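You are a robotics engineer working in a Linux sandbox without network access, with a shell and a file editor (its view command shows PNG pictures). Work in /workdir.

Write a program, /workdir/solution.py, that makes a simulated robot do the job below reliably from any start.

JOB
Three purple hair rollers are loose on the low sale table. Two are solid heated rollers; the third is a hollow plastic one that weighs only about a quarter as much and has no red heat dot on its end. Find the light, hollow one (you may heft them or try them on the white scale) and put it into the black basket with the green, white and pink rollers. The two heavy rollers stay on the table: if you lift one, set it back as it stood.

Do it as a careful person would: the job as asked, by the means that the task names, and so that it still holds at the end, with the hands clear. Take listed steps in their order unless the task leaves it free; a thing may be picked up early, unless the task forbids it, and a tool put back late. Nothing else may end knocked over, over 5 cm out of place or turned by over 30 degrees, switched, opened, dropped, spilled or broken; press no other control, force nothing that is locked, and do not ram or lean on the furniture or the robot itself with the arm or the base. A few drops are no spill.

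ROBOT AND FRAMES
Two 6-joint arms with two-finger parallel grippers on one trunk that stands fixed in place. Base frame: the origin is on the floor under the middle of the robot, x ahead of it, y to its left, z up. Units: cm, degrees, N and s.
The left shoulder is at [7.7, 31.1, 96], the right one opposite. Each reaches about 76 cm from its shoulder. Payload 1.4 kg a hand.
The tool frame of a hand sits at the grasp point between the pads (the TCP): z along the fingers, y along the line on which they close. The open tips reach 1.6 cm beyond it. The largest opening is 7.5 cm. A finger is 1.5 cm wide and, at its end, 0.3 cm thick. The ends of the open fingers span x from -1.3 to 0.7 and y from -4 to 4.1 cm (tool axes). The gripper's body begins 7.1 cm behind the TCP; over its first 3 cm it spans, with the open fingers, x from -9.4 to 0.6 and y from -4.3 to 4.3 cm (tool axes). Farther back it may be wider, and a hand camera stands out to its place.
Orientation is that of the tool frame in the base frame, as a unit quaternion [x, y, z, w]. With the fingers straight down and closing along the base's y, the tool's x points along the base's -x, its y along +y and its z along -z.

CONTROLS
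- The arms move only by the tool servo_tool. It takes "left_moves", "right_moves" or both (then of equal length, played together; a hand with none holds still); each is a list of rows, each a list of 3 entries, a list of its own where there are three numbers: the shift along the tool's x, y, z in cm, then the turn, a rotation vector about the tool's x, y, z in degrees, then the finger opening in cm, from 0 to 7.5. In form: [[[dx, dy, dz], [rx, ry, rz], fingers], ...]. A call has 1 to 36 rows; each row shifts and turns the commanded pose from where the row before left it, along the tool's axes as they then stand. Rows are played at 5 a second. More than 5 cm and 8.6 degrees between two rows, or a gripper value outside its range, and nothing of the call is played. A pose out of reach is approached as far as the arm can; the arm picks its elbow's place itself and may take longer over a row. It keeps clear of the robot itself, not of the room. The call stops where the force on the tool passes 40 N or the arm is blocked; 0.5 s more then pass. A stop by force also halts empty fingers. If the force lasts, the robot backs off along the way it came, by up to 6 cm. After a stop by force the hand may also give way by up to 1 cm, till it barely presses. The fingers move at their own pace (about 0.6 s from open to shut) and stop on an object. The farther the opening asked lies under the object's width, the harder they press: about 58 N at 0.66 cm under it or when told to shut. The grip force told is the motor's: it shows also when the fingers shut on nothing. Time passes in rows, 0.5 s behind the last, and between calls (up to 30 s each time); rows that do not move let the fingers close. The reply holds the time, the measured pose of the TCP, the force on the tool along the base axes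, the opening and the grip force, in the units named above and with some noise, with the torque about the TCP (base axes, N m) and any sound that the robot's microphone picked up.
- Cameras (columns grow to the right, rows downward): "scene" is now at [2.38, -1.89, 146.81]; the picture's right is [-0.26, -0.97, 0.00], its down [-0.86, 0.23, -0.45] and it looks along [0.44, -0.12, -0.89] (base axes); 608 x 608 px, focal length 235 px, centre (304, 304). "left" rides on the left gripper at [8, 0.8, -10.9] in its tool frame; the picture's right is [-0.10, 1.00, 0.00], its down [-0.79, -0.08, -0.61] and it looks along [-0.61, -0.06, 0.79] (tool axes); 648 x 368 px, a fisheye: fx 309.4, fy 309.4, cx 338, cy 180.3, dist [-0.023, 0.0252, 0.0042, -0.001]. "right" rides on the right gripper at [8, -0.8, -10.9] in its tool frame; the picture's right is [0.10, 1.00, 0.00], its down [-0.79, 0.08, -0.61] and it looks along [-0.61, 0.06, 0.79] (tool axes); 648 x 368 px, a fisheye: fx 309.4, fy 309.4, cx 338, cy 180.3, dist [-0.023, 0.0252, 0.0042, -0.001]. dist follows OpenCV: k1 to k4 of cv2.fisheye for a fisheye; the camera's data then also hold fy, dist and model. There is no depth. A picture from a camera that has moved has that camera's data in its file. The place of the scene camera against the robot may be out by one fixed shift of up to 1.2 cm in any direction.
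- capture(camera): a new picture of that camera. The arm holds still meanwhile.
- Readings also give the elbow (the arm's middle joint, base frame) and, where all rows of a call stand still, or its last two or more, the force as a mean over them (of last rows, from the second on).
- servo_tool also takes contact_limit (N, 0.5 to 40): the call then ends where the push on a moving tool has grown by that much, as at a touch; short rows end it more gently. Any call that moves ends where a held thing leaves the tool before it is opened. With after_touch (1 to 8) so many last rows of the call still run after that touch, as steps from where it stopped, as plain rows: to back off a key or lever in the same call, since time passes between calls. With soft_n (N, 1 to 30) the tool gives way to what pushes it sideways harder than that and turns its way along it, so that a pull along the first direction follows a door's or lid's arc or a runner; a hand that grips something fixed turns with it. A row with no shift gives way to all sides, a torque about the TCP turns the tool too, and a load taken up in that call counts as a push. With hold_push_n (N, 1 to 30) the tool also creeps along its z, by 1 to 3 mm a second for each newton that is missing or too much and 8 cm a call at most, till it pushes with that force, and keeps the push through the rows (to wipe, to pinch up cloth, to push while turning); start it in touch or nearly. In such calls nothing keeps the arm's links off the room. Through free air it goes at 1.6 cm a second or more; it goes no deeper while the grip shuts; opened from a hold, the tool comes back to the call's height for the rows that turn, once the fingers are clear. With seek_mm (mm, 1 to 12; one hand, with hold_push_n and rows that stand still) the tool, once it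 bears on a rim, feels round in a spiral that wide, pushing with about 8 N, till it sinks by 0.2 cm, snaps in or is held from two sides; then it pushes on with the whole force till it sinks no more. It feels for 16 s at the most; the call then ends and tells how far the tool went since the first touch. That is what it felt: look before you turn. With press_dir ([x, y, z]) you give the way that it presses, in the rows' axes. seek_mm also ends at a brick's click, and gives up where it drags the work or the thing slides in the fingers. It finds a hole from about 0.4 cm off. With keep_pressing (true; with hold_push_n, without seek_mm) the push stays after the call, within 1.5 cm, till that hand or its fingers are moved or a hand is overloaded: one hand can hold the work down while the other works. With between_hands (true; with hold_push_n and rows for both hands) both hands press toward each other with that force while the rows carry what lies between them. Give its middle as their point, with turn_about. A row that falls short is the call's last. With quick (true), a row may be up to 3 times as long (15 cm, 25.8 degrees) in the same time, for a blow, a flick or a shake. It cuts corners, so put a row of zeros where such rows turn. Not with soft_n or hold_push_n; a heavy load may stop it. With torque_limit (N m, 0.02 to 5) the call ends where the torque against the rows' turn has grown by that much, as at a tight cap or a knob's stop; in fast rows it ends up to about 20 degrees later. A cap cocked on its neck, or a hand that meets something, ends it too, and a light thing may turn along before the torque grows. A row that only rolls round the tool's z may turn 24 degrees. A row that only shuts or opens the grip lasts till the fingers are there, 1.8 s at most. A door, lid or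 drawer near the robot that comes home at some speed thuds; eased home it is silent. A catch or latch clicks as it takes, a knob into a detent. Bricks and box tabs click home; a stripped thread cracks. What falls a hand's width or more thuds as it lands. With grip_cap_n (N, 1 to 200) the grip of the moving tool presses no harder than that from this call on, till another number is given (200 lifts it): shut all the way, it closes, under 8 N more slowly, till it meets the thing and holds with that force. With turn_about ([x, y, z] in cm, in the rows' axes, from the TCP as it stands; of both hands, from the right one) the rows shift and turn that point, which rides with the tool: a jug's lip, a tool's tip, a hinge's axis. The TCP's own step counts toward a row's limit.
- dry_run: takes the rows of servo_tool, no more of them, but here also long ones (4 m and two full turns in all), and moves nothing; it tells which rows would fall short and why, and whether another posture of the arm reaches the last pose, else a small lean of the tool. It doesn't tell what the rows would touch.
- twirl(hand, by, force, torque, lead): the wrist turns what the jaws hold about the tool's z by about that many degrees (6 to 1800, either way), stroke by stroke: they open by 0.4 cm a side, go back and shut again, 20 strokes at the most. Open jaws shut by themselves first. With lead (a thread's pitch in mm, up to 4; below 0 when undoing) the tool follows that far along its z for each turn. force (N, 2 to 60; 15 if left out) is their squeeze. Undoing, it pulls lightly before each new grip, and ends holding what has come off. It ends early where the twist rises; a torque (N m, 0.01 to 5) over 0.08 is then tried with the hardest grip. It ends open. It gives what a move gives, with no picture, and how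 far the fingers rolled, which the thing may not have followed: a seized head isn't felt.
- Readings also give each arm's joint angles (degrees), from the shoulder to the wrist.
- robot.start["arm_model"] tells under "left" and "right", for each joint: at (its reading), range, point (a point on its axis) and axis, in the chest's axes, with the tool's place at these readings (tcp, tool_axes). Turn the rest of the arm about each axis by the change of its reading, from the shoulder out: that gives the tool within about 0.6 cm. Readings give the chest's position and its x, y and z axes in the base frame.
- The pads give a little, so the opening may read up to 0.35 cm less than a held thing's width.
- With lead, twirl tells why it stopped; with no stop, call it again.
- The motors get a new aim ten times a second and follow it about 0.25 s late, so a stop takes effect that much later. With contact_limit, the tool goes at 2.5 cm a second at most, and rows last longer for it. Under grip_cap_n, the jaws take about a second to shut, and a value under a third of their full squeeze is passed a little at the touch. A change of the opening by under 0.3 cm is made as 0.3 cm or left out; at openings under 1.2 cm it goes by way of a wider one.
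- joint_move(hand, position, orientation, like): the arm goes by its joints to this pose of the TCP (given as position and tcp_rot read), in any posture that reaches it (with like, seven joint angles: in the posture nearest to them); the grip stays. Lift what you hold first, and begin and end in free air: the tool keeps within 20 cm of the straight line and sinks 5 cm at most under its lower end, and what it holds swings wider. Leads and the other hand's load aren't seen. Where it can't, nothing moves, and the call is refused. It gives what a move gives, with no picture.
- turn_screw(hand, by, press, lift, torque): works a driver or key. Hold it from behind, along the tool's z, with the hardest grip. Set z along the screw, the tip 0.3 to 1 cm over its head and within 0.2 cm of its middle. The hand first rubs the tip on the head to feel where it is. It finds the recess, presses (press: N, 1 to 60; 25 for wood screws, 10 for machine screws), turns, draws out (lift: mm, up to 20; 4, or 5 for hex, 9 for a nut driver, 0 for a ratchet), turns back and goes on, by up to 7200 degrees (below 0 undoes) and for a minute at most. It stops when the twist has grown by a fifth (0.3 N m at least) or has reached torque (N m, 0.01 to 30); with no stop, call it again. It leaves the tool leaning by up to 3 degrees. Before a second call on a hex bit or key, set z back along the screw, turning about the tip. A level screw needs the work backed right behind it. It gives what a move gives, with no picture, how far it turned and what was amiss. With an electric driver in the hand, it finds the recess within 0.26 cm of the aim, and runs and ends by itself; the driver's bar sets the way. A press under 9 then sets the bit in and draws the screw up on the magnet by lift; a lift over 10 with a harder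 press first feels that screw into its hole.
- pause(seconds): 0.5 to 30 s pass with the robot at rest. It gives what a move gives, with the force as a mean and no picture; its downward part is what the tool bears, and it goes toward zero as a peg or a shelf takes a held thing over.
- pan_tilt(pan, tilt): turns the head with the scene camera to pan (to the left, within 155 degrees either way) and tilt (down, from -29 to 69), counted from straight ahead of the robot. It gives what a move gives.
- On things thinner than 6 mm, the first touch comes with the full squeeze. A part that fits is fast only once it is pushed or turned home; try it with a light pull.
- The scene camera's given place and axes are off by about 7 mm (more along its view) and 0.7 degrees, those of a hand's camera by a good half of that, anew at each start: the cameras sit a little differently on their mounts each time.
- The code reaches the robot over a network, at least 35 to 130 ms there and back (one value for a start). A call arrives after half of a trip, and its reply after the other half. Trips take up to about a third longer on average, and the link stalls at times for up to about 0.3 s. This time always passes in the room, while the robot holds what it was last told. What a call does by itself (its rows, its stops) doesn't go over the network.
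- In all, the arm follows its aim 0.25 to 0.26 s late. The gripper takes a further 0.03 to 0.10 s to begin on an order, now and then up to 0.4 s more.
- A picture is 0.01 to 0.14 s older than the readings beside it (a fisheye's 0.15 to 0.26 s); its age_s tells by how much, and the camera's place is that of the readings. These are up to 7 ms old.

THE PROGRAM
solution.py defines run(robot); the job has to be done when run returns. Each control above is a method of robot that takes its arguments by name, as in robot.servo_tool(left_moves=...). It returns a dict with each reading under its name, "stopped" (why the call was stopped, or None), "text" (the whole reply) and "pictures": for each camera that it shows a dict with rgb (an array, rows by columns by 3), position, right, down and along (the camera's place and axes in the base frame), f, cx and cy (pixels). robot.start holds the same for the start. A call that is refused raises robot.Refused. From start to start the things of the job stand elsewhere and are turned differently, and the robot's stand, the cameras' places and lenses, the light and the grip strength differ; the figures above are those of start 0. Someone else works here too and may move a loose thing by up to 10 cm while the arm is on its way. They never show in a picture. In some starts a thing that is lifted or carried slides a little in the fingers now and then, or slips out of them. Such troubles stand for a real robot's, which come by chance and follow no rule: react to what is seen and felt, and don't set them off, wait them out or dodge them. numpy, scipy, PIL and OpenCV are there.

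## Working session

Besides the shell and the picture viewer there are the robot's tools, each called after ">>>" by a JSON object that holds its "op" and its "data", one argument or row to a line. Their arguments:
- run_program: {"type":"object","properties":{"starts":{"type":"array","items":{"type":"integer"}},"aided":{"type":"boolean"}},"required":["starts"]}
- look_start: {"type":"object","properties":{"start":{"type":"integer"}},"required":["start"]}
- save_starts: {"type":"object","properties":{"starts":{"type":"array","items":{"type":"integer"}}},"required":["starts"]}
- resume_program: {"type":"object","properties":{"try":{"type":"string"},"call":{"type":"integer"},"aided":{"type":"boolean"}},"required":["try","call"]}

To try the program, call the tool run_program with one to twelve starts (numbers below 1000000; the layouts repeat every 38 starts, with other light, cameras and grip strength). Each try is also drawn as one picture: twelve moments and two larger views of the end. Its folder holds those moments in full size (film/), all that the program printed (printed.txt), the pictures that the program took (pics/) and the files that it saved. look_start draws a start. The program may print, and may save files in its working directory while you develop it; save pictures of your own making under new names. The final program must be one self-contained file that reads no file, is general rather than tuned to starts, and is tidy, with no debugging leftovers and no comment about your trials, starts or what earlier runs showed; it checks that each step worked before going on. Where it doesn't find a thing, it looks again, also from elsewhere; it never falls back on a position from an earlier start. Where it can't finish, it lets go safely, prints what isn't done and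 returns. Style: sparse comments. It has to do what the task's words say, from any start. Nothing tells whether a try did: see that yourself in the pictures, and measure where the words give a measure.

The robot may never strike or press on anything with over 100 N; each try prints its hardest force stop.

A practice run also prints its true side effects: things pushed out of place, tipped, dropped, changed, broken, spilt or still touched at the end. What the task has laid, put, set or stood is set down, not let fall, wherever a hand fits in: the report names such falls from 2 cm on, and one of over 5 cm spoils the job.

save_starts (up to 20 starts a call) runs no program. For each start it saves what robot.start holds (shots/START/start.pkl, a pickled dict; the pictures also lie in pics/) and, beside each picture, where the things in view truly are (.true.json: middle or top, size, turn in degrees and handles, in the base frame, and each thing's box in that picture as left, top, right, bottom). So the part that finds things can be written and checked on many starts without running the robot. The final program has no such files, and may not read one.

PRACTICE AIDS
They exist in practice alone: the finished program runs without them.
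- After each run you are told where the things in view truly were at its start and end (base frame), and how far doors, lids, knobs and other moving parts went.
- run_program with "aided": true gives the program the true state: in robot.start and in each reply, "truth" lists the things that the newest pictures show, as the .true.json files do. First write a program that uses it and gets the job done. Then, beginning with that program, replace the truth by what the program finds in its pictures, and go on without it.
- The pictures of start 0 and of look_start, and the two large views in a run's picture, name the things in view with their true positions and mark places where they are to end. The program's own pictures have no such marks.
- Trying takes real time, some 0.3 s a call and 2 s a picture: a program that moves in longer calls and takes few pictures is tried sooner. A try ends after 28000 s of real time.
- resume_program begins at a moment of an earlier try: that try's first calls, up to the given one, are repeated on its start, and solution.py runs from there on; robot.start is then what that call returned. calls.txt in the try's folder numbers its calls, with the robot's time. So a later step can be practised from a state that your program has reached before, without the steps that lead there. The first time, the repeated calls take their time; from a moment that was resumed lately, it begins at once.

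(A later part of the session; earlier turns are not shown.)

```bash
cd /workdir; sed -n 860,1283p dev/main.py; cat dev/wrap.py
```

```text
        """The tool's pose at a place (along and across the basket, heading, drop, lean)."""
        foot = self.world.in_basket_frame(place[..., 0], place[..., 1])
        rot = tool_axes(place[..., 2], resting_tilt(grip) + place[..., 4])
        rise = np.minimum(abs(apply(rot, held_pose(grip)[1])[..., 2]), 1)
        height = (self.world.ground(foot) + place[..., 3]
                  + HOLLOW.half * rise + HOLLOW.flange * np.sqrt(1 - rise ** 2))
        return foot + height[..., None] * UP - apply(rot, grip[..., :3]), rot

    def puts(self, hand, grips, spots=None, tries=40):
        """For each row of grips and table spots: the best place and its cost. No spots: the basket."""
        world, grips = self.world, grips.reshape(-1, 1, 5)
        upright = not by_ends(grips).any() and grips[..., 3].max() <= 80
        lean = 50 if by_ends(grips).any() else 14
        if spots is None:
            middle = vector([FREE_ROW], 0, bearing(world["basket"] - arm_base(hand)), 0, 0)
            span = np.array([1.5, 5, 115, 1.2 if upright else 3.5, lean])
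        else:
            offset, yaw = spots - world["basket"] * [1, 1, 0], world["basket"][2]
            middle = vector(offset @ level(yaw), offset @ level(yaw + 90), bearing(spots - arm_base(hand)), 0, 0)
            span = np.array([1, 1, 115, 0, lean])

        def tidied(x):
            return vector(x[..., 0], x[..., 1], x[..., 2], np.maximum(x[..., 3], 0),
                          x[..., 4] - np.clip(x[..., 4], -6, 6))

        def cost(x):
            place = tidied(x)
            p, rot = self.put_pose(place, grips)
            centre, axis = held_pose(grips)
            room = np.min([world.distance(p + apply(rot, centre + k * axis), ("hollow",), table=False)
                           for k in (-1.8, 1.8)], 0) - HOLLOW.flange
            return (self.station_cost(hand, p, rot, release_opening(grips), 0.0) + 0.7 * risk(room)
                    + 0.4 * place[..., 3] + 0.2 * place[..., 3] ** 2
                    + 0.008 * place[..., 4] ** 2 * ~by_ends(grips))

        best, costs = minimise(cost, (middle - span)[:, None], (middle + span)[:, None],
                               max(len(grips), len(middle)), tries)
        return tidied(best), costs

    def plan(self, relay_cost):
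        """The next pick; also rates the table spots at which the roller could change hands."""
        world, roller = self.world, self.world.roller()
        lying = "hollow" in world.lying
        picks, finals, direct = [], [], []
        for hand in SIDE:
            for grips, grip_costs, firm in grip_choices(lying):
                limits = (self.square_heading(hand, grips[0]), 0) if lying else ()
                options = [(*self.picks(hand, roller.centre, grips, opening, *limits), opening)
                           for opening in {OPEN, release_opening(grips)}]
                put_costs = self.puts(hand, grips)[1] if firm else [UNREACHABLE] * len(grips)
                for k, put_cost in enumerate(put_costs):
                    headings, costs, opening = min(options, key=lambda option: option[1][k])
                    picks.append(Pick(costs[k] + grip_costs[k], hand, grips[k], headings[k], opening, firm))
                    direct.append(picks[-1]._replace(cost=picks[-1].cost + put_cost))
                    finals.append(picks[-1]._replace(cost=grip_costs[k] + put_cost))

        def cheapest(options, count):
            return sorted(options, key=lambda option: option.cost)[:count]

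        spots, inset = world.table
        free = world.distance(spots + (TABLE + 2) * UP, ("hollow",), table=False) > 4
        free &= world.outside_basket(spots + RIM * UP) > 3
        self.spots, relayed = spots[free], []
        if free.any():
            centres = self.spots + roller.centre[2] * UP
            self.onward = np.min([self.picks(final.hand, centres, final.grip, OPEN)[1] + final.cost
                                  for final in cheapest(finals, 4)], 0)
            self.onward += (relay_cost + 1.5 * np.exp(-inset[free] / 3)
                            + 0.004 * np.linalg.norm(centres - roller.centre, axis=1))
            for hand in SIDE:
                for pick in cheapest([pick for pick in picks if pick.hand == hand], 3):
                    costs = self.puts(hand, pick.grip, self.spots, 16)[1] + self.onward
                    relayed.append(pick._replace(cost=pick.cost + costs.min()))
        return cheapest(direct + relayed, 1)[0]

    def place(self, hand, basket):
        """Where best to set the roller down as it is held now, and at what cost."""
        grip, options = self.world["grip"], []
        if basket:
            options.append(self.puts(hand, grip, None, 600))
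        if len(self.spots):
            places, costs = self.puts(hand, grip, self.spots, 24)
            options.append((places, costs + np.minimum(self.onward, 10)))
        if not options:
            return None, UNREACHABLE
        places, costs = (np.concatenate(part) for part in zip(*options))
        return places[costs.argmin()], costs.min()

    def sweep(self, hand, start, end):
        """Poses from one to another: straight where the arm can, else by its joints."""
        twist = turn_between(start[1], end[1])
        count = int(max(np.linalg.norm(end[0] - start[0]) / 0.7, np.linalg.norm(twist) / 1.5)) + 2
        share = np.linspace(0, 1, count)[:, None]
        p, rot = start[0] + share * (end[0] - start[0]), start[1] @ turn(share * twist)
        margin = reach_margin(hand, *self.commanded(hand, p, rot))
        if margin.min() < min(margin[0], margin[-1], 0.3) - 0.1:
            first, last = (joints_for(hand, *self.commanded(hand, *pose))[0] for pose in (start, end))
            p, rot = corrected(*links_for(hand, first + share * (last - first))[1:], self.world[hand])
        return p, rot

    def within_reach(self, hand, p, rot):
        inward = unit(arm_base(hand) - (p - rot @ WRIST_TO_TCP)) * [1, 1, 0]
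        for _ in range(40):
            if reach_margin(hand, *self.commanded(hand, p, rot)) > 0.2:
                break
            p = p + 0.4 * inward
        return p, rot

    def route(self, hand, start, end, opening):
        """Waypoints to a pose, by the lowest way that keeps clear of things."""
        balls = self.carried(hand, opening)

        def gaps(waypoints):
            legs = [self.sweep(hand, a, b) for a, b in zip([start] + waypoints, waypoints)]
            return np.concatenate([self.clearance(balls, *leg) for leg in legs])

        def aloft(pose, height):
            if height <= pose[0][2]:
                return []
            return [self.within_reach(hand, *raised(*pose, lift))
                    for lift in np.arange(height - pose[0][2], 0, -5)[::-1]]

        ends = min(self.clearance(balls, *start), self.clearance(balls, *end))
        rated = []
        for height in (0, *np.arange(TABLE + 8, TABLE + 27, 2)):
            rise, fall = aloft(start, height), aloft(end, height)[::-1]
            waypoints = rise + fall + [end]
            cruise = self.clearance(balls, *self.sweep(hand, (rise or [start])[-1], (fall + [end])[0]))
            worst = min(gaps(waypoints).min() - min(ends, 1.5) + 0.3, cruise.min() - 2)
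            if worst >= 0:
                return waypoints
            rated.append((worst, waypoints))
        return max(rated, key=lambda option: option[0])[1]


# Doing it

class Job:
    def __init__(self, robot):
        self.robot = robot
        self.readings = dict(robot.start)
        self.world = World()
        self.planner = Planner(self.world)
        self.fingers = {hand: OPEN for hand in SIDE}
        self.lead = {hand: np.zeros(6) for hand in SIDE}
        self.firm = True
        self.toward = self.readings["head pan, tilt"][0]
        self.mounts = {"scene": (np.zeros(3), np.eye(3))}
        for hand in SIDE:
            (p, rot), picture = self.reading(hand), robot.start["pictures"][hand]
            self.mounts[hand] = rot.T @ (picture["position"] - p), rot.T @ picture_axes(picture)

    def reading(self, hand):
        return (np.array(self.readings[hand + "_position"], float),
                Rotation.from_quat(self.readings[hand + "_tcp_rot"]).as_matrix())

    def pose(self, hand):
        return corrected(*self.reading(hand), self.world[hand])

    def opening(self, hand):
        return self.readings[hand + "_opening"]

    def servo(self, hand, rows, **options):
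        for k in range(0, len(rows), 36):
            reply = self.robot.servo_tool(**{hand + "_moves": rows[k:k + 36]}, **options)
            self.readings.update(reply)
            if reply["stopped"]:
                self.lead[hand] = np.zeros(6)
            if self.world.holder == hand and self.opening(hand) < 2.5:
                self.world.holder = None
                raise Retry("the roller slipped out of the fingers")
            if reply["stopped"]:
                raise Retry("the move was " + reply["stopped"])

    def move(self, hand, waypoints, step=2.5, start=None):
        """Through true tool poses at about `step` cm a row, leading each joint by its play."""
        legs = [self.planner.sweep(hand, a, b) for a, b in zip([start or self.pose(hand)] + waypoints, waypoints)]
        p, rot = self.planner.commanded(hand, *(np.concatenate(part) for part in zip(*legs)))
        effort = np.maximum(np.linalg.norm(np.diff(p, axis=0), axis=1) / step,
                            np.linalg.norm(turn_between(rot[:-1], rot[1:]), axis=1) / (2 * step))
        effort = np.r_[0, np.cumsum(effort + 1e-6)]
        share = np.linspace(0, 1, int(1.3 * effort[-1]) + 4)
        share -= 0.6 * np.sin(2 * np.pi * share) / (2 * np.pi)
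        joints = np.array([np.interp(share * effort[-1], effort, joint) for joint in joints_for(hand, p, rot)[0].T]).T
        leads = [self.lead[hand]]
        for change in np.diff(joints, axis=0):
            leads.append(np.clip(leads[-1] + 8 * change, -JOINT_PLAY, JOINT_PLAY))
        self.lead[hand] = leads[-1]
        self.world.loosen(hand, [0.1 + 0.008 * step * effort[-1]] * 3 + [0.2 + 0.025 * step * effort[-1]] * 3)
        self.servo(hand, self.rows(hand, joints + leads) + [self.rest(hand)])

    def rows(self, hand, joints):
        _, p, rot = links_for(hand, joints)
        shifts = apply(rot[:-1].swapaxes(1, 2), np.diff(p, axis=0))
        return [[shift.tolist(), twist.tolist(), self.fingers[hand]]
                for shift, twist in zip(shifts, turn_between(rot[:-1], rot[1:]))]

    def rest(self, hand):
        return [[0, 0, 0], [0, 0, 0], self.fingers[hand]]

    def step(self, hand, pose):
        """A short, slow move; it is taken back if the hand is held up or down."""
        before = self.pose(hand)
        if np.linalg.norm(pose[0] - before[0]) > 8 or np.linalg.norm(turn_between(before[1], pose[1])) > 18:
            raise Retry("the hand is too far from its aim")
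        balls = np.vstack(hand_parts(hand, self.opening(hand)))
        if self.planner.clearance(balls, *pose, ("hollow",)) < LEAST_GAP - 0.3:
            raise Retry("there is no room for the hand")
        self.move(hand, [pose], 0.8)
        if (self.pose(hand)[0][2] - pose[0][2]) * np.sign(before[0][2] - pose[0][2]) > 1.5:
            self.move(hand, [before], 0.8, start=pose)
            raise Retry("something is in the hand's way")

    def descend(self, hand, target, lifts, slant, watch=()):
        """Down to `target()`; each step also makes up for the last, so the joints need not reverse."""
        for _ in range(3):
            for lift in lifts:
                self.step(hand, raised(*target(), lift, slant))
                self.look_around(hand, watch)
            miss = self.pose(hand)[0] - target()[0]
            if abs(miss[2]) < 0.35 and np.hypot(miss[0], miss[1]) < 0.55:
                return
            lifts = (0,) if miss[2] > 0.2 else (2.2, 0.9, 0)
        if np.linalg.norm(miss) > 0.9:
            raise Retry("the hand does not get to its aim")

    def withdraw(self, hand):
        """Straight up, till the hand and what it holds are above everything on the table."""
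        p, rot = self.pose(hand)
        balls = self.planner.carried(hand, self.opening(hand))
        lift = RIM + 0.5 - (p[2] + balls[:, :3] @ rot[2] - balls[:, 3]).min()
        if lift > 0.5:
            self.move(hand, [self.planner.within_reach(hand, *raised(p, rot, part))
                             for part in np.arange(lift, 0, -3)[::-1]], 1.0)

    def travel(self, hand, pose):
        self.move(hand, self.planner.route(hand, self.pose(hand), pose, self.opening(hand)),
                  1.8 if self.world.holder == hand else 2.5)

    def set_fingers(self, hand, opening, force=GRIP_FORCE):
        """The joints' lead is taken out first, or the jolt of the fingers lets the arm sink by it."""
        joints = joints_for(hand, *self.reading(hand))[0]
        rows = self.rows(hand, joints + [self.lead[hand], np.zeros(6)])
        self.lead[hand], self.fingers[hand] = np.zeros(6), round(float(opening), 1)
        self.servo(hand, rows + [self.rest(hand)] * 2, grip_cap_n=force)

    def view(self, camera):
        """A new picture, less what the arms cover."""
        world = self.world
        view = View(camera, self.robot.capture(camera=camera)["pictures"][camera], self.mounts[camera])
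        groups = []
        for hand in SIDE:
            own = hand == camera
            world.frames[hand] = view.frame if own else self.reading(hand)
            p, rot = corrected(*world.frames[hand], world[hand])
            parts = hand_parts(hand, self.opening(hand))[:3 if own else None]
            groups += [np.c_[p + part[:, :3] @ rot.T, part[:, 3] + (0.25 if own else 0.5)] for part in parts]
            if not own:
                groups += arm_parts(hand, joints_for(hand, *self.reading(hand))[0])
        return view.without(groups, world.eye(view))

    def look(self, camera, watch=(), measure_grip=False):
        view = self.view(camera)
        if measure_grip:
            self.world.measure_grip(view)
        lost = self.world.update(view, watch)
        if lost:
            raise Retry("not where it was: " + ", ".join(lost))
        return view

    def look_around(self, hand, watch=()):
        """With the working hand's camera and, if it holds the roller, with the others too."""
        for camera in self.mounts:
            if camera == hand or self.world.holder:
                self.look(camera, watch)

    def park(self, hand):
        """Beside the head camera's line of sight to the table, the hand camera facing it."""
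        base, sign = arm_base(hand), SIDE[hand]
        aside = sign * base @ level(self.toward + 90)
        swing = self.toward + sign * np.degrees(np.arcsin(np.clip((32 - aside) / 28, -1, 0.7)))
        p = base + 31 * level(swing) + 7 * UP
        facing = np.clip(bearing(65 * level(self.toward + 10) - p), swing - 50, swing + 50)
        pose = p, tool_axes(facing, 32)
        if np.linalg.norm(self.pose(hand)[0] - p) < 2.5:
            return
        if "basket" in self.world.known:
            self.travel(hand, pose)
        else:
            self.move(hand, [pose])

    def survey(self):
        """With the hands aside, find everything; look from elsewhere for what is missing."""
        world = self.world
        pan, tilt = self.readings["head pan, tilt"]
        for k, offset in enumerate((0, 0, -20, 20, -40, 40)):
            if k:
                if "basket" in world.known:
                    self.toward = float(np.clip(bearing(world["basket"]) + offset / 3, -50, 10))
                    pan = self.toward
                self.readings.update(self.robot.pan_tilt(pan=float(pan + offset), tilt=52))
                world.loosen("scene", [0.5] * 3 + [0.3] * 3)
            for hand in SIDE:
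                if hand != world.holder or k:
                    self.park(hand)
            if world.find_all([self.view(camera) for camera in self.mounts]):
                return
        if not (world.table and "basket" in world.known and (world.holder or "hollow" in world.known)):
            raise GiveUp("could not find the basket and the hollow roller")

    def pick(self, plan):
        world, planner, hand = self.world, self.planner, plan.hand
        heading = plan.heading

        def target():
            square = "hollow" in world.lying
            return planner.pick_pose(world.roller().centre,
                                     planner.square_heading(hand, plan.grip) if square else heading, plan.grip)

        self.set_fingers(hand, plan.opening)
        self.travel(hand, raised(*planner.pick_pose(world.roller().centre, heading, plan.grip),
                                 TABLE + 12.5 - world.roller().centre[2] - np.linalg.norm(plan.grip[:3]), 1.0))
        self.look("scene")
        contrast = world.dot_contrast(self.look(hand, ["hollow"]), "hollow")
        if contrast is not None and contrast > 3 * DOT_CONTRAST:
            world.table = None
            raise Retry("this roller has a red dot")
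        heading = planner.picks(hand, world.roller().centre, plan.grip, plan.opening, heading, 8)[0][0]
        self.descend(hand, target, (6, 3.5, 1.2, 0)["hollow" not in world.lying:], 1.0, ["hollow"])
        self.set_fingers(hand, 0, GRIP_FORCE if plan.firm else PINCH_FORCE)
        p, rot = self.pose(hand)
        grip = np.r_[rot.T @ (world.roller().centre - p) * [1, 0, 1], plan.grip[3:]]
        if not -1.5 < self.opening(hand) - held_width(grip) < 0.6:
            raise Retry("the fingers did not close on the roller")
        self.step(hand, planner.within_reach(hand, *raised(p, rot, 2.8)))
        world.reset("grip", grip, [0.1, 0.3, 0.1, 1, 1])
        world.known.discard("hollow")
        world.holder, self.firm = hand, plan.firm

    def put(self, hand, basket):
        world, planner = self.world, self.planner

        def target():
            return planner.put_pose(place, world["grip"])

        self.look(hand, measure_grip=True)
        for _ in range(3):
            grip = world["grip"]
            place, cost = planner.place(hand, basket)
            if cost > UNREACHABLE / 2:
                raise Retry("there is no way to set the roller down as it is held")
            inside = world.outside_basket(world.in_basket_frame(place[0], place[1])) < 0
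            lifts = (8.8, 7.3, 3.5, 1.2, 0) if inside else (2.8, 1.2, 0)
            watch = ["basket"] if inside else []
            self.travel(hand, planner.within_reach(hand, *raised(*target(), lifts[0])))
            self.look(hand, measure_grip=True)
            self.look_around(hand, watch)
            if np.all(abs(world["grip"] - grip) < [0.6, 0.6, 0.6, 6, 6]):
                break
        self.descend(hand, target, lifts[1:], 0.0, watch)
        self.let_go(hand)

    def let_go(self, hand):
        world = self.world
        p, rot = self.pose(hand)
        centre, axis = held_pose(world["grip"])
        world.holder = None
        world.reset("hollow", [*(p + rot @ centre)[:2], bearing(rot @ axis)], [0.7, 0.7, 10])
        world.known.add("hollow")
        world.lying -= {"hollow"}
        if abs(rot[2] @ axis) < 0.5:
            world.lying.add("hollow")
        self.set_fingers(hand, release_opening(world["grip"]))
        self.withdraw(hand)

    def back_off(self):
        for hand in SIDE:
            if hand != self.world.holder and self.fingers[hand] == 0 and self.opening(hand) > 1:
                self.set_fingers(hand, min(self.opening(hand) + SLACK, OPEN))
            self.withdraw(hand)

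    def delivered(self):
        return self.world.outside_basket(self.world.roller().centre) < -1

    def do(self):
        world = self.world
        puts, troubled = 0, False
        for _ in range(12):
            try:
                if troubled:
                    self.back_off()
                self.survey()
                if not world.holder:
                    if self.delivered():
                        return
                    plan = self.planner.plan(0.3 + puts)
                    if plan.cost > UNREACHABLE / 2:
                        raise GiveUp("the hollow roller is out of reach")
                    self.pick(plan)
                self.put(world.holder, basket=self.firm)
                puts, troubled = puts + self.firm, False
            except Retry as trouble:
                print("Trying again:", trouble)
                troubled = True
        raise GiveUp("the hollow roller is still not in the basket")

    def stand_down(self):
        """Leave whatever is held on the table and take the hands away."""
        for action in (self.back_off, lambda: self.world.holder and self.put(self.world.holder, basket=False),
                       lambda: [self.park(hand) for hand in SIDE if hand != self.world.holder]):
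            try:
                action()
            except (Retry, self.robot.Refused) as trouble:
                print("While standing down:", trouble)


def run(robot):
    job = Job(robot)
    try:
        job.do()
        print("Done: the hollow roller is in the basket.")
    except (GiveUp, robot.Refused) as trouble:
        job.stand_down()
        print("Not done:", trouble)


# ---- development wrapper ----
import pickle, time, traceback, copy
np.set_printoptions(suppress=True, precision=2, linewidth=200)
_L = open("log.txt", "w")
_REC = []
_SNAP = {}
def log(*a):
    _L.write(" ".join(str(x) for x in a) + "\n"); _L.flush()

class Spy:
    def __init__(s, robot):
        s.r = robot; s.start = robot.start; s.Refused = robot.Refused; s.n = 0; s.truth = robot.start.get("truth"); s.t = 0; s.pics = 0
        _REC.append(("start", {}, {k: v for k, v in robot.start.items()}))
    def __getattr__(s, name):
        f = getattr(s.r, name)
        def call(**kw):
            s.n += 1
            try:
                r = f(**kw)
            except s.Refused as e:
                log(f"#{s.n} {name} REFUSED {e}"); raise
            _REC.append((name, kw, r))
            if r.get("truth"): s.truth = r["truth"]
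            s.t = r.get("time_s", s.t)
            if name == "servo_tool":
                h = "left" if "left_moves" in kw else "right"
                log(f"#{s.n} t={s.t} {h} {len(kw[h+'_moves'])} rows -> {r[h+'_position']} op {r[h+'_opening']} gf {r[h+'_gripper_force']} F {r[h+'_ft_force']} {r['stopped'] or ''}",
                    *[l for l in r["text"].splitlines() if any(w in l.lower() for w in ("sound", "short", "heard", "thud", "left the"))])
            elif name == "capture":
                s.pics += 1
            else:
                log(f"#{s.n} {name} {kw}")
            return r
        return call

def _overlay(world, view, n):
    img = cv2.cvtColor(view.picture["rgb"], cv2.COLOR_RGB2BGR).copy()
    img[view.clear == 0] = (img[view.clear == 0] * 0.7).astype(np.uint8) + np.uint8([40, 0, 0])
    img = cv2.resize(img, None, fx=2, fy=2, interpolation=cv2.INTER_CUBIC)
    eye = view.eye(world[view.camera])
    for name in sorted(world.known) + ['grip'] * bool(world.holder):
        for thing in world.parts(name):
            for u, v in view.project(outline(thing, eye[0])[0], eye):
                if abs(u) < 2000 and abs(v) < 2000:
                    cv2.circle(img, (int(2 * u + 1), int(2 * v + 1)), 1, (0, 255, 255) if name in ("hollow", "grip") else (0, 0, 255), -1)
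    cv2.imwrite(f"v{n:03d}_{view.camera}.jpg", img, [cv2.IMWRITE_JPEG_QUALITY, 80])

def _install(spy, job):
    vinit = View.__init__
    def vi(self, *a):
        vinit(self, *a); self.n = spy.n
    View.__init__ = vi
    search = World.search
    def se(self, views, name, values, steps, lying=None):
        r = search(self, views, name, values, steps, lying)
        if len(views) > 1 and name == "hollow": log(f"   fit search {'lying' if lying else 'up'} {r[0]} {r[1]:.2f}")
        return r
    World.search = se
    update = World.update
    def upd(self, view, watch=()):
        if not self.known: return update(self, view, watch)
        if view.n not in _SNAP: _SNAP[view.n] = (copy.deepcopy(self.__dict__), view.camera, view.mount, np.packbits(view.clear > 0))
        t = time.process_time()
        lost = update(self, view, watch)
        t = time.process_time() - t
        out = f"#{view.n} see {view.camera} {t:.1f}s err {self[view.camera]} lost {lost or ''}"
        cands = [t for t in spy.truth or [] if t["name"] == "hair roller"]
        est = None
        if self.holder:
            p, rot = job.pose(self.holder); est = p + rot @ self["grip"][:3]
            out += f" held {self[self.holder]}" * (view.camera != self.holder)
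        elif "hollow" in self.known:
            est = self.roller().centre
        if est is not None:
            out += f" hollow {est}" * (not self.holder)
            if cands:
                c = min(cands, key=lambda t: np.linalg.norm(t["centre"] - est))
                out += f" off {est - c['centre']} tilt {c.get('tilt')}"
        for t in spy.truth or []:
            if t["name"] == "roller basket" and "basket" in self.known:
                e = self["basket"] - [*t["centre"][:2], t["yaw"]]; e[2] = (e[2] + 90) % 180 - 90
                out += f" basket off {e}"
        log(out)
        _overlay(self, view, view.n)
        return lost
    World.update = upd
    def trace(cls, name, show=lambda r: ""):
        f = getattr(cls, name)
        def g(self, *a, **k):
            t = time.process_time()
            if cls is Job: log(f"> {name}", *[x for x in a if isinstance(x, str)])
            r = f(self, *a, **k)
            if show(r): log(f"< {name} {time.process_time()-t:.1f}s {show(r)}")
            return r
        setattr(cls, name, g)
    trace(Planner, "plan", lambda p: f"{p.hand} cost {p.cost:.2f} grip {p.grip} heading {p.heading:.0f} op {p.opening}")
    trace(Planner, "route", lambda w: " ".join(str(p) for p, _ in w))
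    trace(Planner, "place", lambda r: f"{r[0]} cost {r[1]:.2f}")
    trace(World, "dot_contrast", lambda r: r is not None and f"{r:.3f}")
    trace(World, "measure_grip", lambda r: f"{job.world['grip']}")
    for name in ("pick", "put", "survey", "back_off", "let_go"):
        trace(Job, name)
    move = Job.move
    def mv(self, hand, waypoints, *a, **k):
        move(self, hand, waypoints, *a, **k)
        p, rot = self.pose(hand)
        gap = self.planner.clearance(np.vstack(hand_parts(hand, self.opening(hand))), p[None], rot[None], ("hollow",))[0]
        log(f"   miss {p - waypoints[-1][0]} {np.linalg.norm(turn_between(rot, waypoints[-1][1])):.1f} gap {gap:.2f}")
    Job.move = mv
    misfits = World.misfits
    def mf(self, view, name):
        seen, found = np.hstack([self.trace(view, thing, 2 if view.camera == "scene" else 3)[3:] for thing in self.parts(name)])
        log(f"   fit {name} {found.sum()}/{seen.sum()}")
        r = misfits(self, view, name)
        if r: _overlay(self, view, view.n + 500)
        return r
    World.misfits = mf
    refine = World.refine
    def rf(self, view, names, **start):
        refine(self, view, names, **start)
        if names == ["grip"]:
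            seen, found = self.trace(view, self.parts("grip")[0], 3)[3:]
            log(f"   fit grip {found.sum()}/{seen.sum()}")
    World.refine = rf
    absent = World.absent
    def ab(self, view, name):
        r = absent(self, view, name)
        if r: log(f"   presence {name} absent"); _overlay(self, view, view.n + 500)
        return r
    World.absent = ab
    import builtins
    global print
    def print(*a):
        log("PRINT", *a); builtins.print(*[str(x)[:150] for x in a])

_run = run
def run(robot):
    spy = Spy(robot)
    init = Job.__init__
    def init2(self, robot):
        init(self, robot); _install(spy, self)
    Job.__init__ = init2
    try:
        _run(spy)
    except Exception:
        log(traceback.format_exc()); print(traceback.format_exc()[-600:])
    print("calls", spy.n, "pictures", spy.pics, "t", spy.t)
    pickle.dump([(a, b, {**r, "pictures": {c: {**p, "rgb": cv2.imencode(".jpg", p["rgb"][..., ::-1], [cv2.IMWRITE_JPEG_QUALITY, 98, cv2.IMWRITE_JPEG_SAMPLING_FACTOR, cv2.IMWRITE_JPEG_SAMPLING_FACTOR_444])[1]} for c, p in (r.get("pictures") or {}).items()}}) for a, b, r in _REC], open("rec.pkl", "wb")); pickle.dump(_SNAP, open("snap.pkl", "wb"))
```

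```bash
cd /workdir; ls runs | tail -20; cat dev/lg.sh dev/sheet.py dev/replay.py dev/st.py; W=190 dev/lg.sh 014_start37 0 60
```

```text
011_start5
011_start7
012_start20
012_start22
012_start24
012_start25
013_start20
013_start25
013_start29
013_start30
014_start1
014_start2
014_start21
014_start26
014_start27
014_start28
014_start31
014_start32
014_start33
014_start37
#!/bin/bash
# lg.sh run from to
f=$(ls -d /workdir/runs/$1*/log.txt | head -1)
awk -v a=${2:-0} -v b=${3:-9999} '{ if (match($0,/^#[0-9]+/)) n=substr($0,2,RLENGTH-1)+0; if (n>=a && n<=b) print }' $f | sed -E 's/ +/ /g; s/\[ /[/g; s/ \]/]/g; s/ lost  ?(grip|hollow)/ \1/; s/ [0-9.]+s err/ err/; s/gf [0-9.]+ //' | awk '/^ (miss|fit|presence)/{printf "%s |", $0; next} {printf "\n%s", $0}' | cut -c1-${W:-230}
import sys,cv2,glob,numpy as np
ims=[]
for a in sys.argv[1:]:
    if '_' in a: run='/workdir/runs/'+a; continue
    f=glob.glob(f'{run}/v{int(a):03d}_*.jpg')[0]; im=cv2.imread(f)
    if 'scene' in f: im=cv2.resize(im[400:400+368,300:300+648],(648,368),interpolation=cv2.INTER_AREA)
    else: im=cv2.resize(im,(648,368),interpolation=cv2.INTER_AREA)
    cv2.putText(im,run.split('/')[-1]+' '+a,(5,20),0,0.6,(0,255,0),2); ims.append(im)
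if len(ims)%2: ims.append(ims[0]*0)
cv2.imwrite('/workdir/pics/sheet.png',np.vstack([np.hstack(ims[k:k+2]) for k in range(0,len(ims),2)]))
import glob,pickle,numpy as np,copy,main as M
np.set_printoptions(suppress=True,precision=2,linewidth=200)
_c={}
def load(run):
    if run not in _c:
        _c.clear(); _c[run]=pickle.load(open(f'/workdir/runs/{run}/rec.pkl','rb')),pickle.load(open(f'/workdir/runs/{run}/snap.pkl','rb'))
    return _c[run]
def get(run,n):
    rec,snap=load(run)
    d,cam,mount,clear=snap[n]
    w=M.World(); w.__dict__.update(copy.deepcopy(d))
    v=M.View(cam,pic(rec[n][2]['pictures'][cam]),mount)
    v.clear=np.unpackbits(clear)[:v.clear.size].reshape(v.clear.shape).astype(np.float32)
    return w,v
import cv2
def pic(p): return p if p['rgb'].ndim==3 else {**p,'rgb':cv2.imdecode(p['rgb'],1)[...,::-1].copy()}
import sys,glob,re
for f in sorted(glob.glob(f'/workdir/runs/{sys.argv[1]}*/log.txt')):
    L=open(f).read().splitlines(); out=f.split('/')[-2].ljust(14); gap=9; off=miss=''
    for l in L:
        l=re.sub(r' +',' ',l).replace('[ ','[').replace(' ]',']')
        m=re.search(r'miss (\[.*\]) ([\d.]+) gap (\S+)',l)
        if m: miss=m[1]; gap=min(gap,float(m[3]))
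        m=re.search(r'(?<!basket) off (\[[^]]*\]) tilt (\d+)',l)
        if m: off=m[1]+' t'+m[2]
        if l.startswith('> put'): out+=f' |pick gap {gap}'; gap=9
        if l.startswith('> let_go'): out+=f' put {gap} miss {miss} off {off}'; gap=9
    s=re.findall(r'search (\w+) \[.*\] (\S+)','\n'.join(L))
    print(out,'|',' '.join(a[0]+b for a,b in s))

> survey
#1 t=4.8 left 21 rows -> [33.47, 15.64, 103.18] op 7.51 F [1.8, 0.3, 1.1]  miss [0.02 0.04 0.18] 0.3 gap 21.53 |
#2 t=7.7 right 12 rows -> [21.03, -57.02, 103.26] op 7.51 F [1.1, 0.7, 0.0]  miss [-0.08 0.05 0.26] 0.5 gap 21.59 |
< dot_contrast 0.0s -0.004
< dot_contrast 0.0s -0.005
< dot_contrast 0.0s 0.133
#6 pan_tilt {'pan': -50.0, 'tilt': 52}
< route 0.0s [31.96 13.05 103.]
#7 t=11.5 left 6 rows -> [31.96, 13.05, 102.47] op 7.51 F [-1.1, 1.0, -1.5]  miss [0. -0. -0.53] 1.0 gap 20.78 |
< route 0.0s [6.98 -60.98 103.]
#8 t=14.2 right 11 rows -> [6.97, -61.18, 102.34] op 7.51 F [2.3, 2.4, -1.9]  miss [-0.01 -0.2 -0.66] 0.9 gap 20.63 | fit basket 121/125 |
#9 see scene err [0.01 0.03 0.33 -0.41 -0.02 0.] lost basket off [-0.08 0.49 -0.17] fit basket 9/25 |
#10 see left err [-0.1 0.16 -0.06 -4.24 -4.3 -4.21] lost basket off [-0.67 0.47 -0.26] fit basket 123/125 |
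#11 see right err [0.24 0.4 0.38 -4.32 2.32 3.04] lost basket off [-1.57 -0.7 0.27]
< dot_contrast 0.0s 0.000
< dot_contrast 0.0s 0.018
< dot_contrast 0.0s 0.136
#9 see scene err [1.02 -0.4 -0.25 -0.7 0.49 0.02] hollow [53.4 -54.84 73.2] off [-1.6 -0.84 0.] tilt 0 basket off [-1.58 -0.73 -0.] presence heated2 absent | presence hollow absent |
#10 see left err [-0.1 0.14 -0.06 -3.66 -4.45 -3.79] lost ['heated2', 'hollow'] basket off [-1.58 -0.73 -0.]
#11 see right err [0.53 0.53 0.61 -4.02 1.72 3.49] lost basket off [-1.57 -0.97 0.02]
#12 pan_tilt {'pan': -70.0, 'tilt': 52} fit basket 83/86 |
#13 see scene err [1.23 -1.02 -0.23 -0.83 0.53 0.02] lost basket off [-1.51 -0.68 -0.5] fit basket 7/21 |
#14 see left err [-0.12 0.07 -0.06 3.18 -1.74 -13.18] lost basket off [-1.48 -0.83 -0.71] fit basket 120/122 |
#15 see right err [0.62 0.68 0.74 -3.88 1.5 3.81] lost basket off [-1.5 -1.04 -0.37]
< dot_contrast 0.0s 0.003
< dot_contrast 0.0s 0.044
< dot_contrast 0.0s 0.146
#13 see scene err [1.47 -1.54 -0.62 -1.02 0.53 0.12] hollow [53.56 -55.16 73.2] off [-1.44 -1.16 0.] tilt 0 basket off [-1.5 -1.04 -0.47] presence heated2 absent | presence hollow absent |
#14 see left err [-0.12 0.07 -0.06 3.28 -1.74 -13.23] lost ['heated2', 'hollow'] basket off [-1.5 -1.04 -0.47]
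#15 see right err [0.66 0.67 0.82 -3.9 1.41 3.85] lost basket off [-1.51 -1.08 -0.42]
#16 pan_tilt {'pan': -30.0, 'tilt': 52} fit basket 131/132 |
#17 see scene err [1.49 -1.4 -0.04 -1.18 0.18 0.4] lost basket off [-1.5 -1.24 -0.73] fit basket 4/22 |
#18 see left err [-0.13 0.07 -0.06 3.21 -1.77 -13.17] lost ['basket']
#19 see right err [0.68 0.77 0.85 -3.81 1.35 4.04] lost 
< dot_contrast 0.0s 0.110
< dot_contrast 0.0s 0.001
< dot_contrast 0.0s 0.031
#17 see scene err [1.6 -1.66 -0.24 -1.33 0.06 0.51] hollow [53.58 -55.37 73.2] off [-1.42 -1.37 0.] tilt 0 basket off [-1.52 -1.16 -0.81] presence heated2 absent | presence hollow absent |
#18 see left err [-0.12 0.07 -0.06 3.17 -1.78 -13.16] lost ['heated2', 'hollow'] basket off [-1.52 -1.16 -0.81]
#19 see right err [0.69 0.76 0.9 -3.85 1.32 4.04] lost basket off [-1.47 -1.12 -0.73]
#20 pan_tilt {'pan': -90.0, 'tilt': 52} fit basket 33/35 |
#21 see scene err [1.82 -1.9 -0.02 -1.26 0.26 0.59] lost basket off [-1.26 -0.96 -1.45] fit basket 8/23 |
#22 see left err [-0.2 0.1 0.02 3.29 -1.76 -13.32] lost basket off [-1.27 -0.96 -1.65] fit basket 120/122 |
#23 see right err [0.64 0.83 0.98 -3.78 1.25 4.16] lost basket off [-1.35 -1.18 -0.91]
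< dot_contrast 0.0s -0.001
< dot_contrast 0.0s 0.074
< dot_contrast 0.0s 0.213
#21 see scene err [2.24 -2.24 -0.32 -1.29 0.23 0.5] hollow [54. -55.51 73.2] off [-1. -1.51 0.] tilt 0 basket off [-1.32 -1.23 -0.96] presence heated2 absent | presence hollow absent |
#22 see left err [-0.22 0.11 0.03 3.34 -1.77 -13.33] lost ['heated2', 'hollow'] basket off [-1.32 -1.23 -0.96]
#23 see right err [0.62 0.8 1.04 -3.79 1.19 4.16] lost basket off [-1.33 -1.25 -0.88]
#24 pan_tilt {'pan': -8.10648851781177, 'tilt': 52}
< route 0.0s [9.22 -60.83 103.]
#25 t=27.2 right 6 rows -> [8.91, -61.18, 104.81] op 7.51 F [-0.8, -0.6, 0.2]  miss [0.1 0.18 0.52] 1.0 gap 21.81 | fit basket 142/144 |
#26 see scene err [2.13 -1.73 0.46 -1.2 -0.12 0.73] lost basket off [-1.11 -1.55 -0.81] fit basket 0/23 |
#27 see left err [-0.23 0.11 0.04 3.3 -1.79 -13.3] lost ['basket']
#28 see right err [0.61 0.84 1.07 -3.64 1.17 4.29] lost 
< dot_contrast 0.0s -0.005
< dot_contrast 0.0s 0.037
< dot_contrast 0.0s 0.159
#26 see scene err [2.18 -1.85 0.35 -1.21 -0.24 0.78] hollow [54.07 -55.68 73.2] off [-0.93 -1.68 0.] tilt 0 basket off [-1.02 -1.45 -0.82]
#27 see left err [-0.25 0.11 0.07 3.37 -1.77 -13.38] hollow [54.12 -55.7 73.2] off [-0.88 -1.7 0.] tilt 0 basket off [-0.97 -1.47 -0.82]
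#28 see right err [0.53 0.78 1.19 -3.7 1.25 4.34] hollow [54.04 -55.46 73.2] off [-0.96 -1.46 0.] tilt 0 basket off [-1.09 -1.25 -0.82]
< plan 5.8s right cost 0.76 grip [0.44 0. 1.43 17. 0.] heading 17 op 7.5
> pick
#29 t=35.3 right 3 rows -> [8.89, -61.17, 104.78] op 7.51 F [-0.7, 1.9, -0.4] 
< route 0.0s [51.86 -56.13 82.5]
#30 t=41.7 right 29 rows -> [52.22, -56.66, 83.65] op 7.51 F [-12.3, 7.4, -0.3]  miss [0. 0.06 -0.2] 0.6 gap 3.27 |
#31 see scene err [1.83 -1.63 0.31 -1.06 -0.15 0.85] hollow [54.09 -55.52 73.2] off [-0.91 -1.52 0.] tilt 0 basket off [-1.15 -1.25 -0.99] fit hollow 26/26 |
#32 see right err [0.96 0.23 0.48 -3.21 2.17 3.21] hollow [53.8 -55.2 73.2] off [-1.2 -1.2 0.] tilt 0 basket off [-1.31 -1.02 -0.93]
< dot_contrast 0.0s 0.003
#33 t=45.2 right 12 rows -> [53.55, -55.31, 79.13] op 7.51 F [-7.8, 3.9, 2.1]  miss [-0.04 0.1 0.15] 0.4 gap 2.73 | fit hollow 27/27 |
#34 see right err [0.85 0.19 0.29 -2.94 2.41 3.21] hollow [53.78 -55.18 73.2] off [-1.22 -1.18 0.] tilt 0 basket off [-1.3 -1.01 -0.93]
#35 t=47.6 right 8 rows -> [54.16, -55.15, 76.45] op 7.51 F [-6.2, 3.0, 1.0]  miss [0. 0.05 -0.02] 0.2 gap 2.09 | fit hollow 16/16 |
#36 see right err [0.95 0.23 0.29 -2.87 2.11 3.29] hollow [53.8 -55.17 73.2] off [-1.2 -1.17 0.] tilt 0 basket off [-1.3 -1.01 -0.94]
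#37 t=49.6 right 6 rows -> [54.66, -55.15, 75.29] op 7.51 F [-4.8, 3.3, 0.8]  miss [0.03 -0.06 -0.] 0.1 gap 2.02 | fit hollow 14/14 |
#38 see right err [0.99 0.31 0.34 -2.83 2.09 3.31] hollow [53.84 -55.22 73.2] off [-1.16 -1.22 0.] tilt 0 basket off [-1.3 -1.01 -0.94]
#39 t=53.4 right 3 rows -> [54.51, -55.18, 75.1] op 4.15 F [-9.8, 5.5, 0.8] 
#40 t=55.8 right 8 rows -> [54.3, -55.05, 77.79] op 4.15 F [-3.3, 2.0, -0.6]  miss [-0.19 0.14 -0.13] 0.4 gap 3.00 |
> put right fit grip 11/12 |
< measure_grip 0.0s [0.27 -0.11 1.07 17.13 -0.03]
#41 see right err [0.95 0.39 0.3 -2.72 1.76 3.16] lost off [-1.24 -1.24 0.06] tilt 2 basket off [-1.28 -1. -0.94]
< place 0.6s [3. -0.02 43.4 0. 1.39] cost 0.56
< route 0.0s [53.44 -54.96 78.] [53.44 -54.96 83.] [53.44 -54.96 88.] [34.65 -69.74 88.] [35.07 -70.41 83.45]
#42 t=64.8 right 32 rows -> [36.1, -70.2, 83.94] op 4.15 F [4.5, -6.2, 0.2]  miss [0.26 -0.07 -0.21] 0.3 gap 3.43 | fit grip 17/19 |
< measure_grip 0.0s [0.27 -0.12 1.07 17.17 -0.02]
#43 see right err [0.21 0.68 0.51 -3.35 -1.87 3.57] lost off [-1.19 -1.34 0.07] tilt 10 basket off [-1.01 -1.21 -1.06] fit basket 104/106 | fit grip 12/12 |
#44 see scene err [1.77 -1.5 -0.04 -0.97 -0.34 0.75] lost held [0.03 0.69 0.65 -3.31 -1.81 3.62] off [-0.96 -1.11 -0.02] tilt 10 basket off [-0.9 -1.07 -0.91] presence heated1 absent |
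#45 see left err [-0.21 0.11 0.04 3.24 -1.77 -13.45] lost ['heated1'] held [0.03 0.69 0.65 -3.31 -1.81 3.62] off [-0.96 -1.21 0.38] tilt 10 basket off [-0.9 -1.07 -0.91]
PRINT Trying again: not where it was: heated1
> back_off
#46 t=67.3 right 6 rows -> [35.95, -70.18, 85.68] op 4.15 F [4.7, -6.3, 0.0]  miss [-0.14 0.03 -0.06] 0.6 gap 3.36 |
> survey fit basket 108/111 | fit grip 11/11 |
#47 see scene err [1.8 -1.62 -0.08 -1.03 -0.36 0.78] lost held [-0.02 0.64 0.68 -3.34 -1.81 3.6] off [-1.1 -1.23 -0.07] tilt 11 basket off [-0.91 -1.05 -0.73] fit grip 0/0 |
#48 see left err [-0.22 0.11 0.04 3.24 -1.77 -13.45] lost held [-0.02 0.64 0.68 -3.34 -1.81 3.6] off [-1.1 -1.23 -0.07] tilt 11 basket off [-0.91 -1.05 -0.73] fit basket 45/48 |
#49 see right err [-0.09 0.6 0.76 -3.24 -1.85 3.59] lost off [-1.03 -1.23 -0.09] tilt 11 basket off [-1.05 -1.15 -0.98] fit grip 11/11 |
#47 see scene err [1.82 -1.75 -0.14 -1.09 -0.38 0.81] lost held [-0.14 0.59 0.75 -3.23 -1.83 3.54] off [-1.01 -1.23 -0.06] tilt 11 basket off [-0.94 -1.08 -0.84] presence heated1 absent |
#48 see left err [-0.22 0.11 0.04 3.25 -1.77 -13.45] lost ['heated1'] held [-0.14 0.59 0.75 -3.23 -1.83 3.54] off [-1.01 -1.23 -0.06] tilt 11 basket off [-0.94 -1.08 -0.84]
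#49 see right err [-0.14 0.58 0.8 -3.24 -1.86 3.54] lost off [-1. -1.24 -0.08] tilt 11 basket off [-1. -1.14 -0.94]
#50 pan_tilt {'pan': -50.0, 'tilt': 52}
< route 0.0s [6.98 -60.98 103.]
#51 t=77.8 right 33 rows -> [6.24, -60.58, 104.02] op 4.15 F [1.0, 1.7, -6.2]  miss [0. 0.49 0.36] 0.9 gap 21.70 | fit basket 96/96 | fit grip 0/0 |
#52 see scene err [1.87 -1.91 0.05 -1.24 -0.28 0.83] lost held [-0.16 0.57 0.81 -3.24 -1.85 3.56] off [-1.11 -1.44 0.61] tilt 12 basket off [-1.02 -0.99 -0.92] fit grip 0/16 |
#53 see left err [-0.22 0.11 0.05 3.27 -1.77 -13.45] lost held [-0.16 0.57 0.81 -3.24 -1.85 3.56] off [-1.11 -1.44 0.61] tilt 12 basket off [-1.02 -0.99 -0.92] fit basket 85/86 |
#54 see right err [0.19 0.79 0.93 -3.91 1.56 3.76] lost off [-1.22 -1.09 0.29] tilt 12 basket off [-1.03 -1.44 -0.87] fit grip 0/0 |
#52 see scene err [2.1 -2.05 -0.17 -1.23 -0.25 0.83] lost held [0.2 0.8 0.94 -3.92 1.58 3.78] off [-1.21 -1.08 0.27] tilt 12 basket off [-1.07 -1.39 -0.86] fit grip 0/17 |
#53 see left err [-0.23 0.1 0.05 3.31 -1.77 -13.4] lost held [0.2 0.8 0.94 -3.92 1.58 3.78] off [-1.21 -1.08 0.27] tilt 12 basket off [-1.07 -1.39 -0.86]
#54 see right err [0.25 0.75 1.02 -4.07 1.49 3.87] lost off [-1.25 -1.13 0.18] tilt 12 basket off [-1.01 -1.44 -0.85]
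> put right fit grip 17/19 |
< measure_grip 0.0s [0.26 -0.11 1.09 17.3 -0.06]
#55 see right err [0.24 0.72 1.03 -4.12 1.52 3.87] lost off [-1.25 -1.14 0.18] tilt 12 basket off [-0.99 -1.44 -0.84]
< place 0.5s [2.93 0.03 43.24 0. 2.04] cost 0.56
< route 0.0s [35.44 -70.86 83.49]
#56 t=87.7 right 33 rows -> [35.7, -71.27, 84.19] op 4.15 F [-7.9, 13.5, -1.0]  miss [-0.04 0.2 -0.38] 1.0 gap 3.28 | fit grip 18/19 |
< measure_grip 0.0s [0.26 -0.13 1.08 17.17 -0.14]
#57 see right err [0.48 0.54 0.68 -3.41 -1.83 3.91] lost off [-1.25 -1.45 -0.35] tilt 10 basket off [-1.12 -1.43 -0.91] fit basket 93/96 | fit grip 5/5 |
#58 see scene err [2.18 -2.05 -0.37 -1.26 -0.25 0.81] lost held [0.47 0.55 0.69 -3.35 -1.86 3.96] off [-1.25 -1.44 -0.36] tilt 10 basket off [-1.13 -1.41 -0.91] fit grip 0/0 |
#59 see left err [-0.25 0.12 0.09 3.34 -1.78 -13.4] lost held [0.5 0.58 0.67 -3.35 -1.85 3.97] off [-1.4 -1.44 -0.16] tilt 10 basket off [-1.2 -1.41 -0.93] fit basket 44/47 |
#60 see right err [0.52 0.57 0.67 -3.17 -1.9 3.95] lost off [-1.31 -1.57 -0.37] tilt 10 basket off [-1.21 -1.28 -1.05]
```

```bash
cd /workdir; ls runs/014_start37 | tr '\n' ' '; python dev/sheet.py 014_start37 510 514 545 11 9 26
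```

```text
calls.txt film film.png log.txt pics printed.txt rec.pkl snap.pkl solution.py v009_scene.jpg v010_left.jpg v011_right.jpg v013_scene.jpg v014_left.jpg v015_right.jpg v017_scene.jpg v018_left.jpg v019_right.jpg v021_scene.jpg v022_left.jpg v023_right.jpg v026_scene.jpg v027_left.jpg v028_right.jpg v031_scene.jpg v032_right.jpg v034_right.jpg v036_right.jpg v038_right.jpg v041_right.jpg v043_right.jpg v044_scene.jpg v045_left.jpg v047_scene.jpg v048_left.jpg v049_right.jpg v052_scene.jpg v053_left.jpg v054_right.jpg v055_right.jpg v057_right.jpg v058_scene.jpg v059_left.jpg v060_right.jpg v062_scene.jpg v063_left.jpg v064_right.jpg v066_scene.jpg v067_left.jpg v068_right.jpg v070_scene.jpg v071_left.jpg v072_right.jpg v074_scene.jpg v075_left.jpg v076_right.jpg v080_scene.jpg v081_left.jpg v082_right.jpg v510_left.jpg v514_left.jpg v518_left.jpg v522_left.jpg v527_left.jpg v545_left.jpg v548_left.jpg 
```

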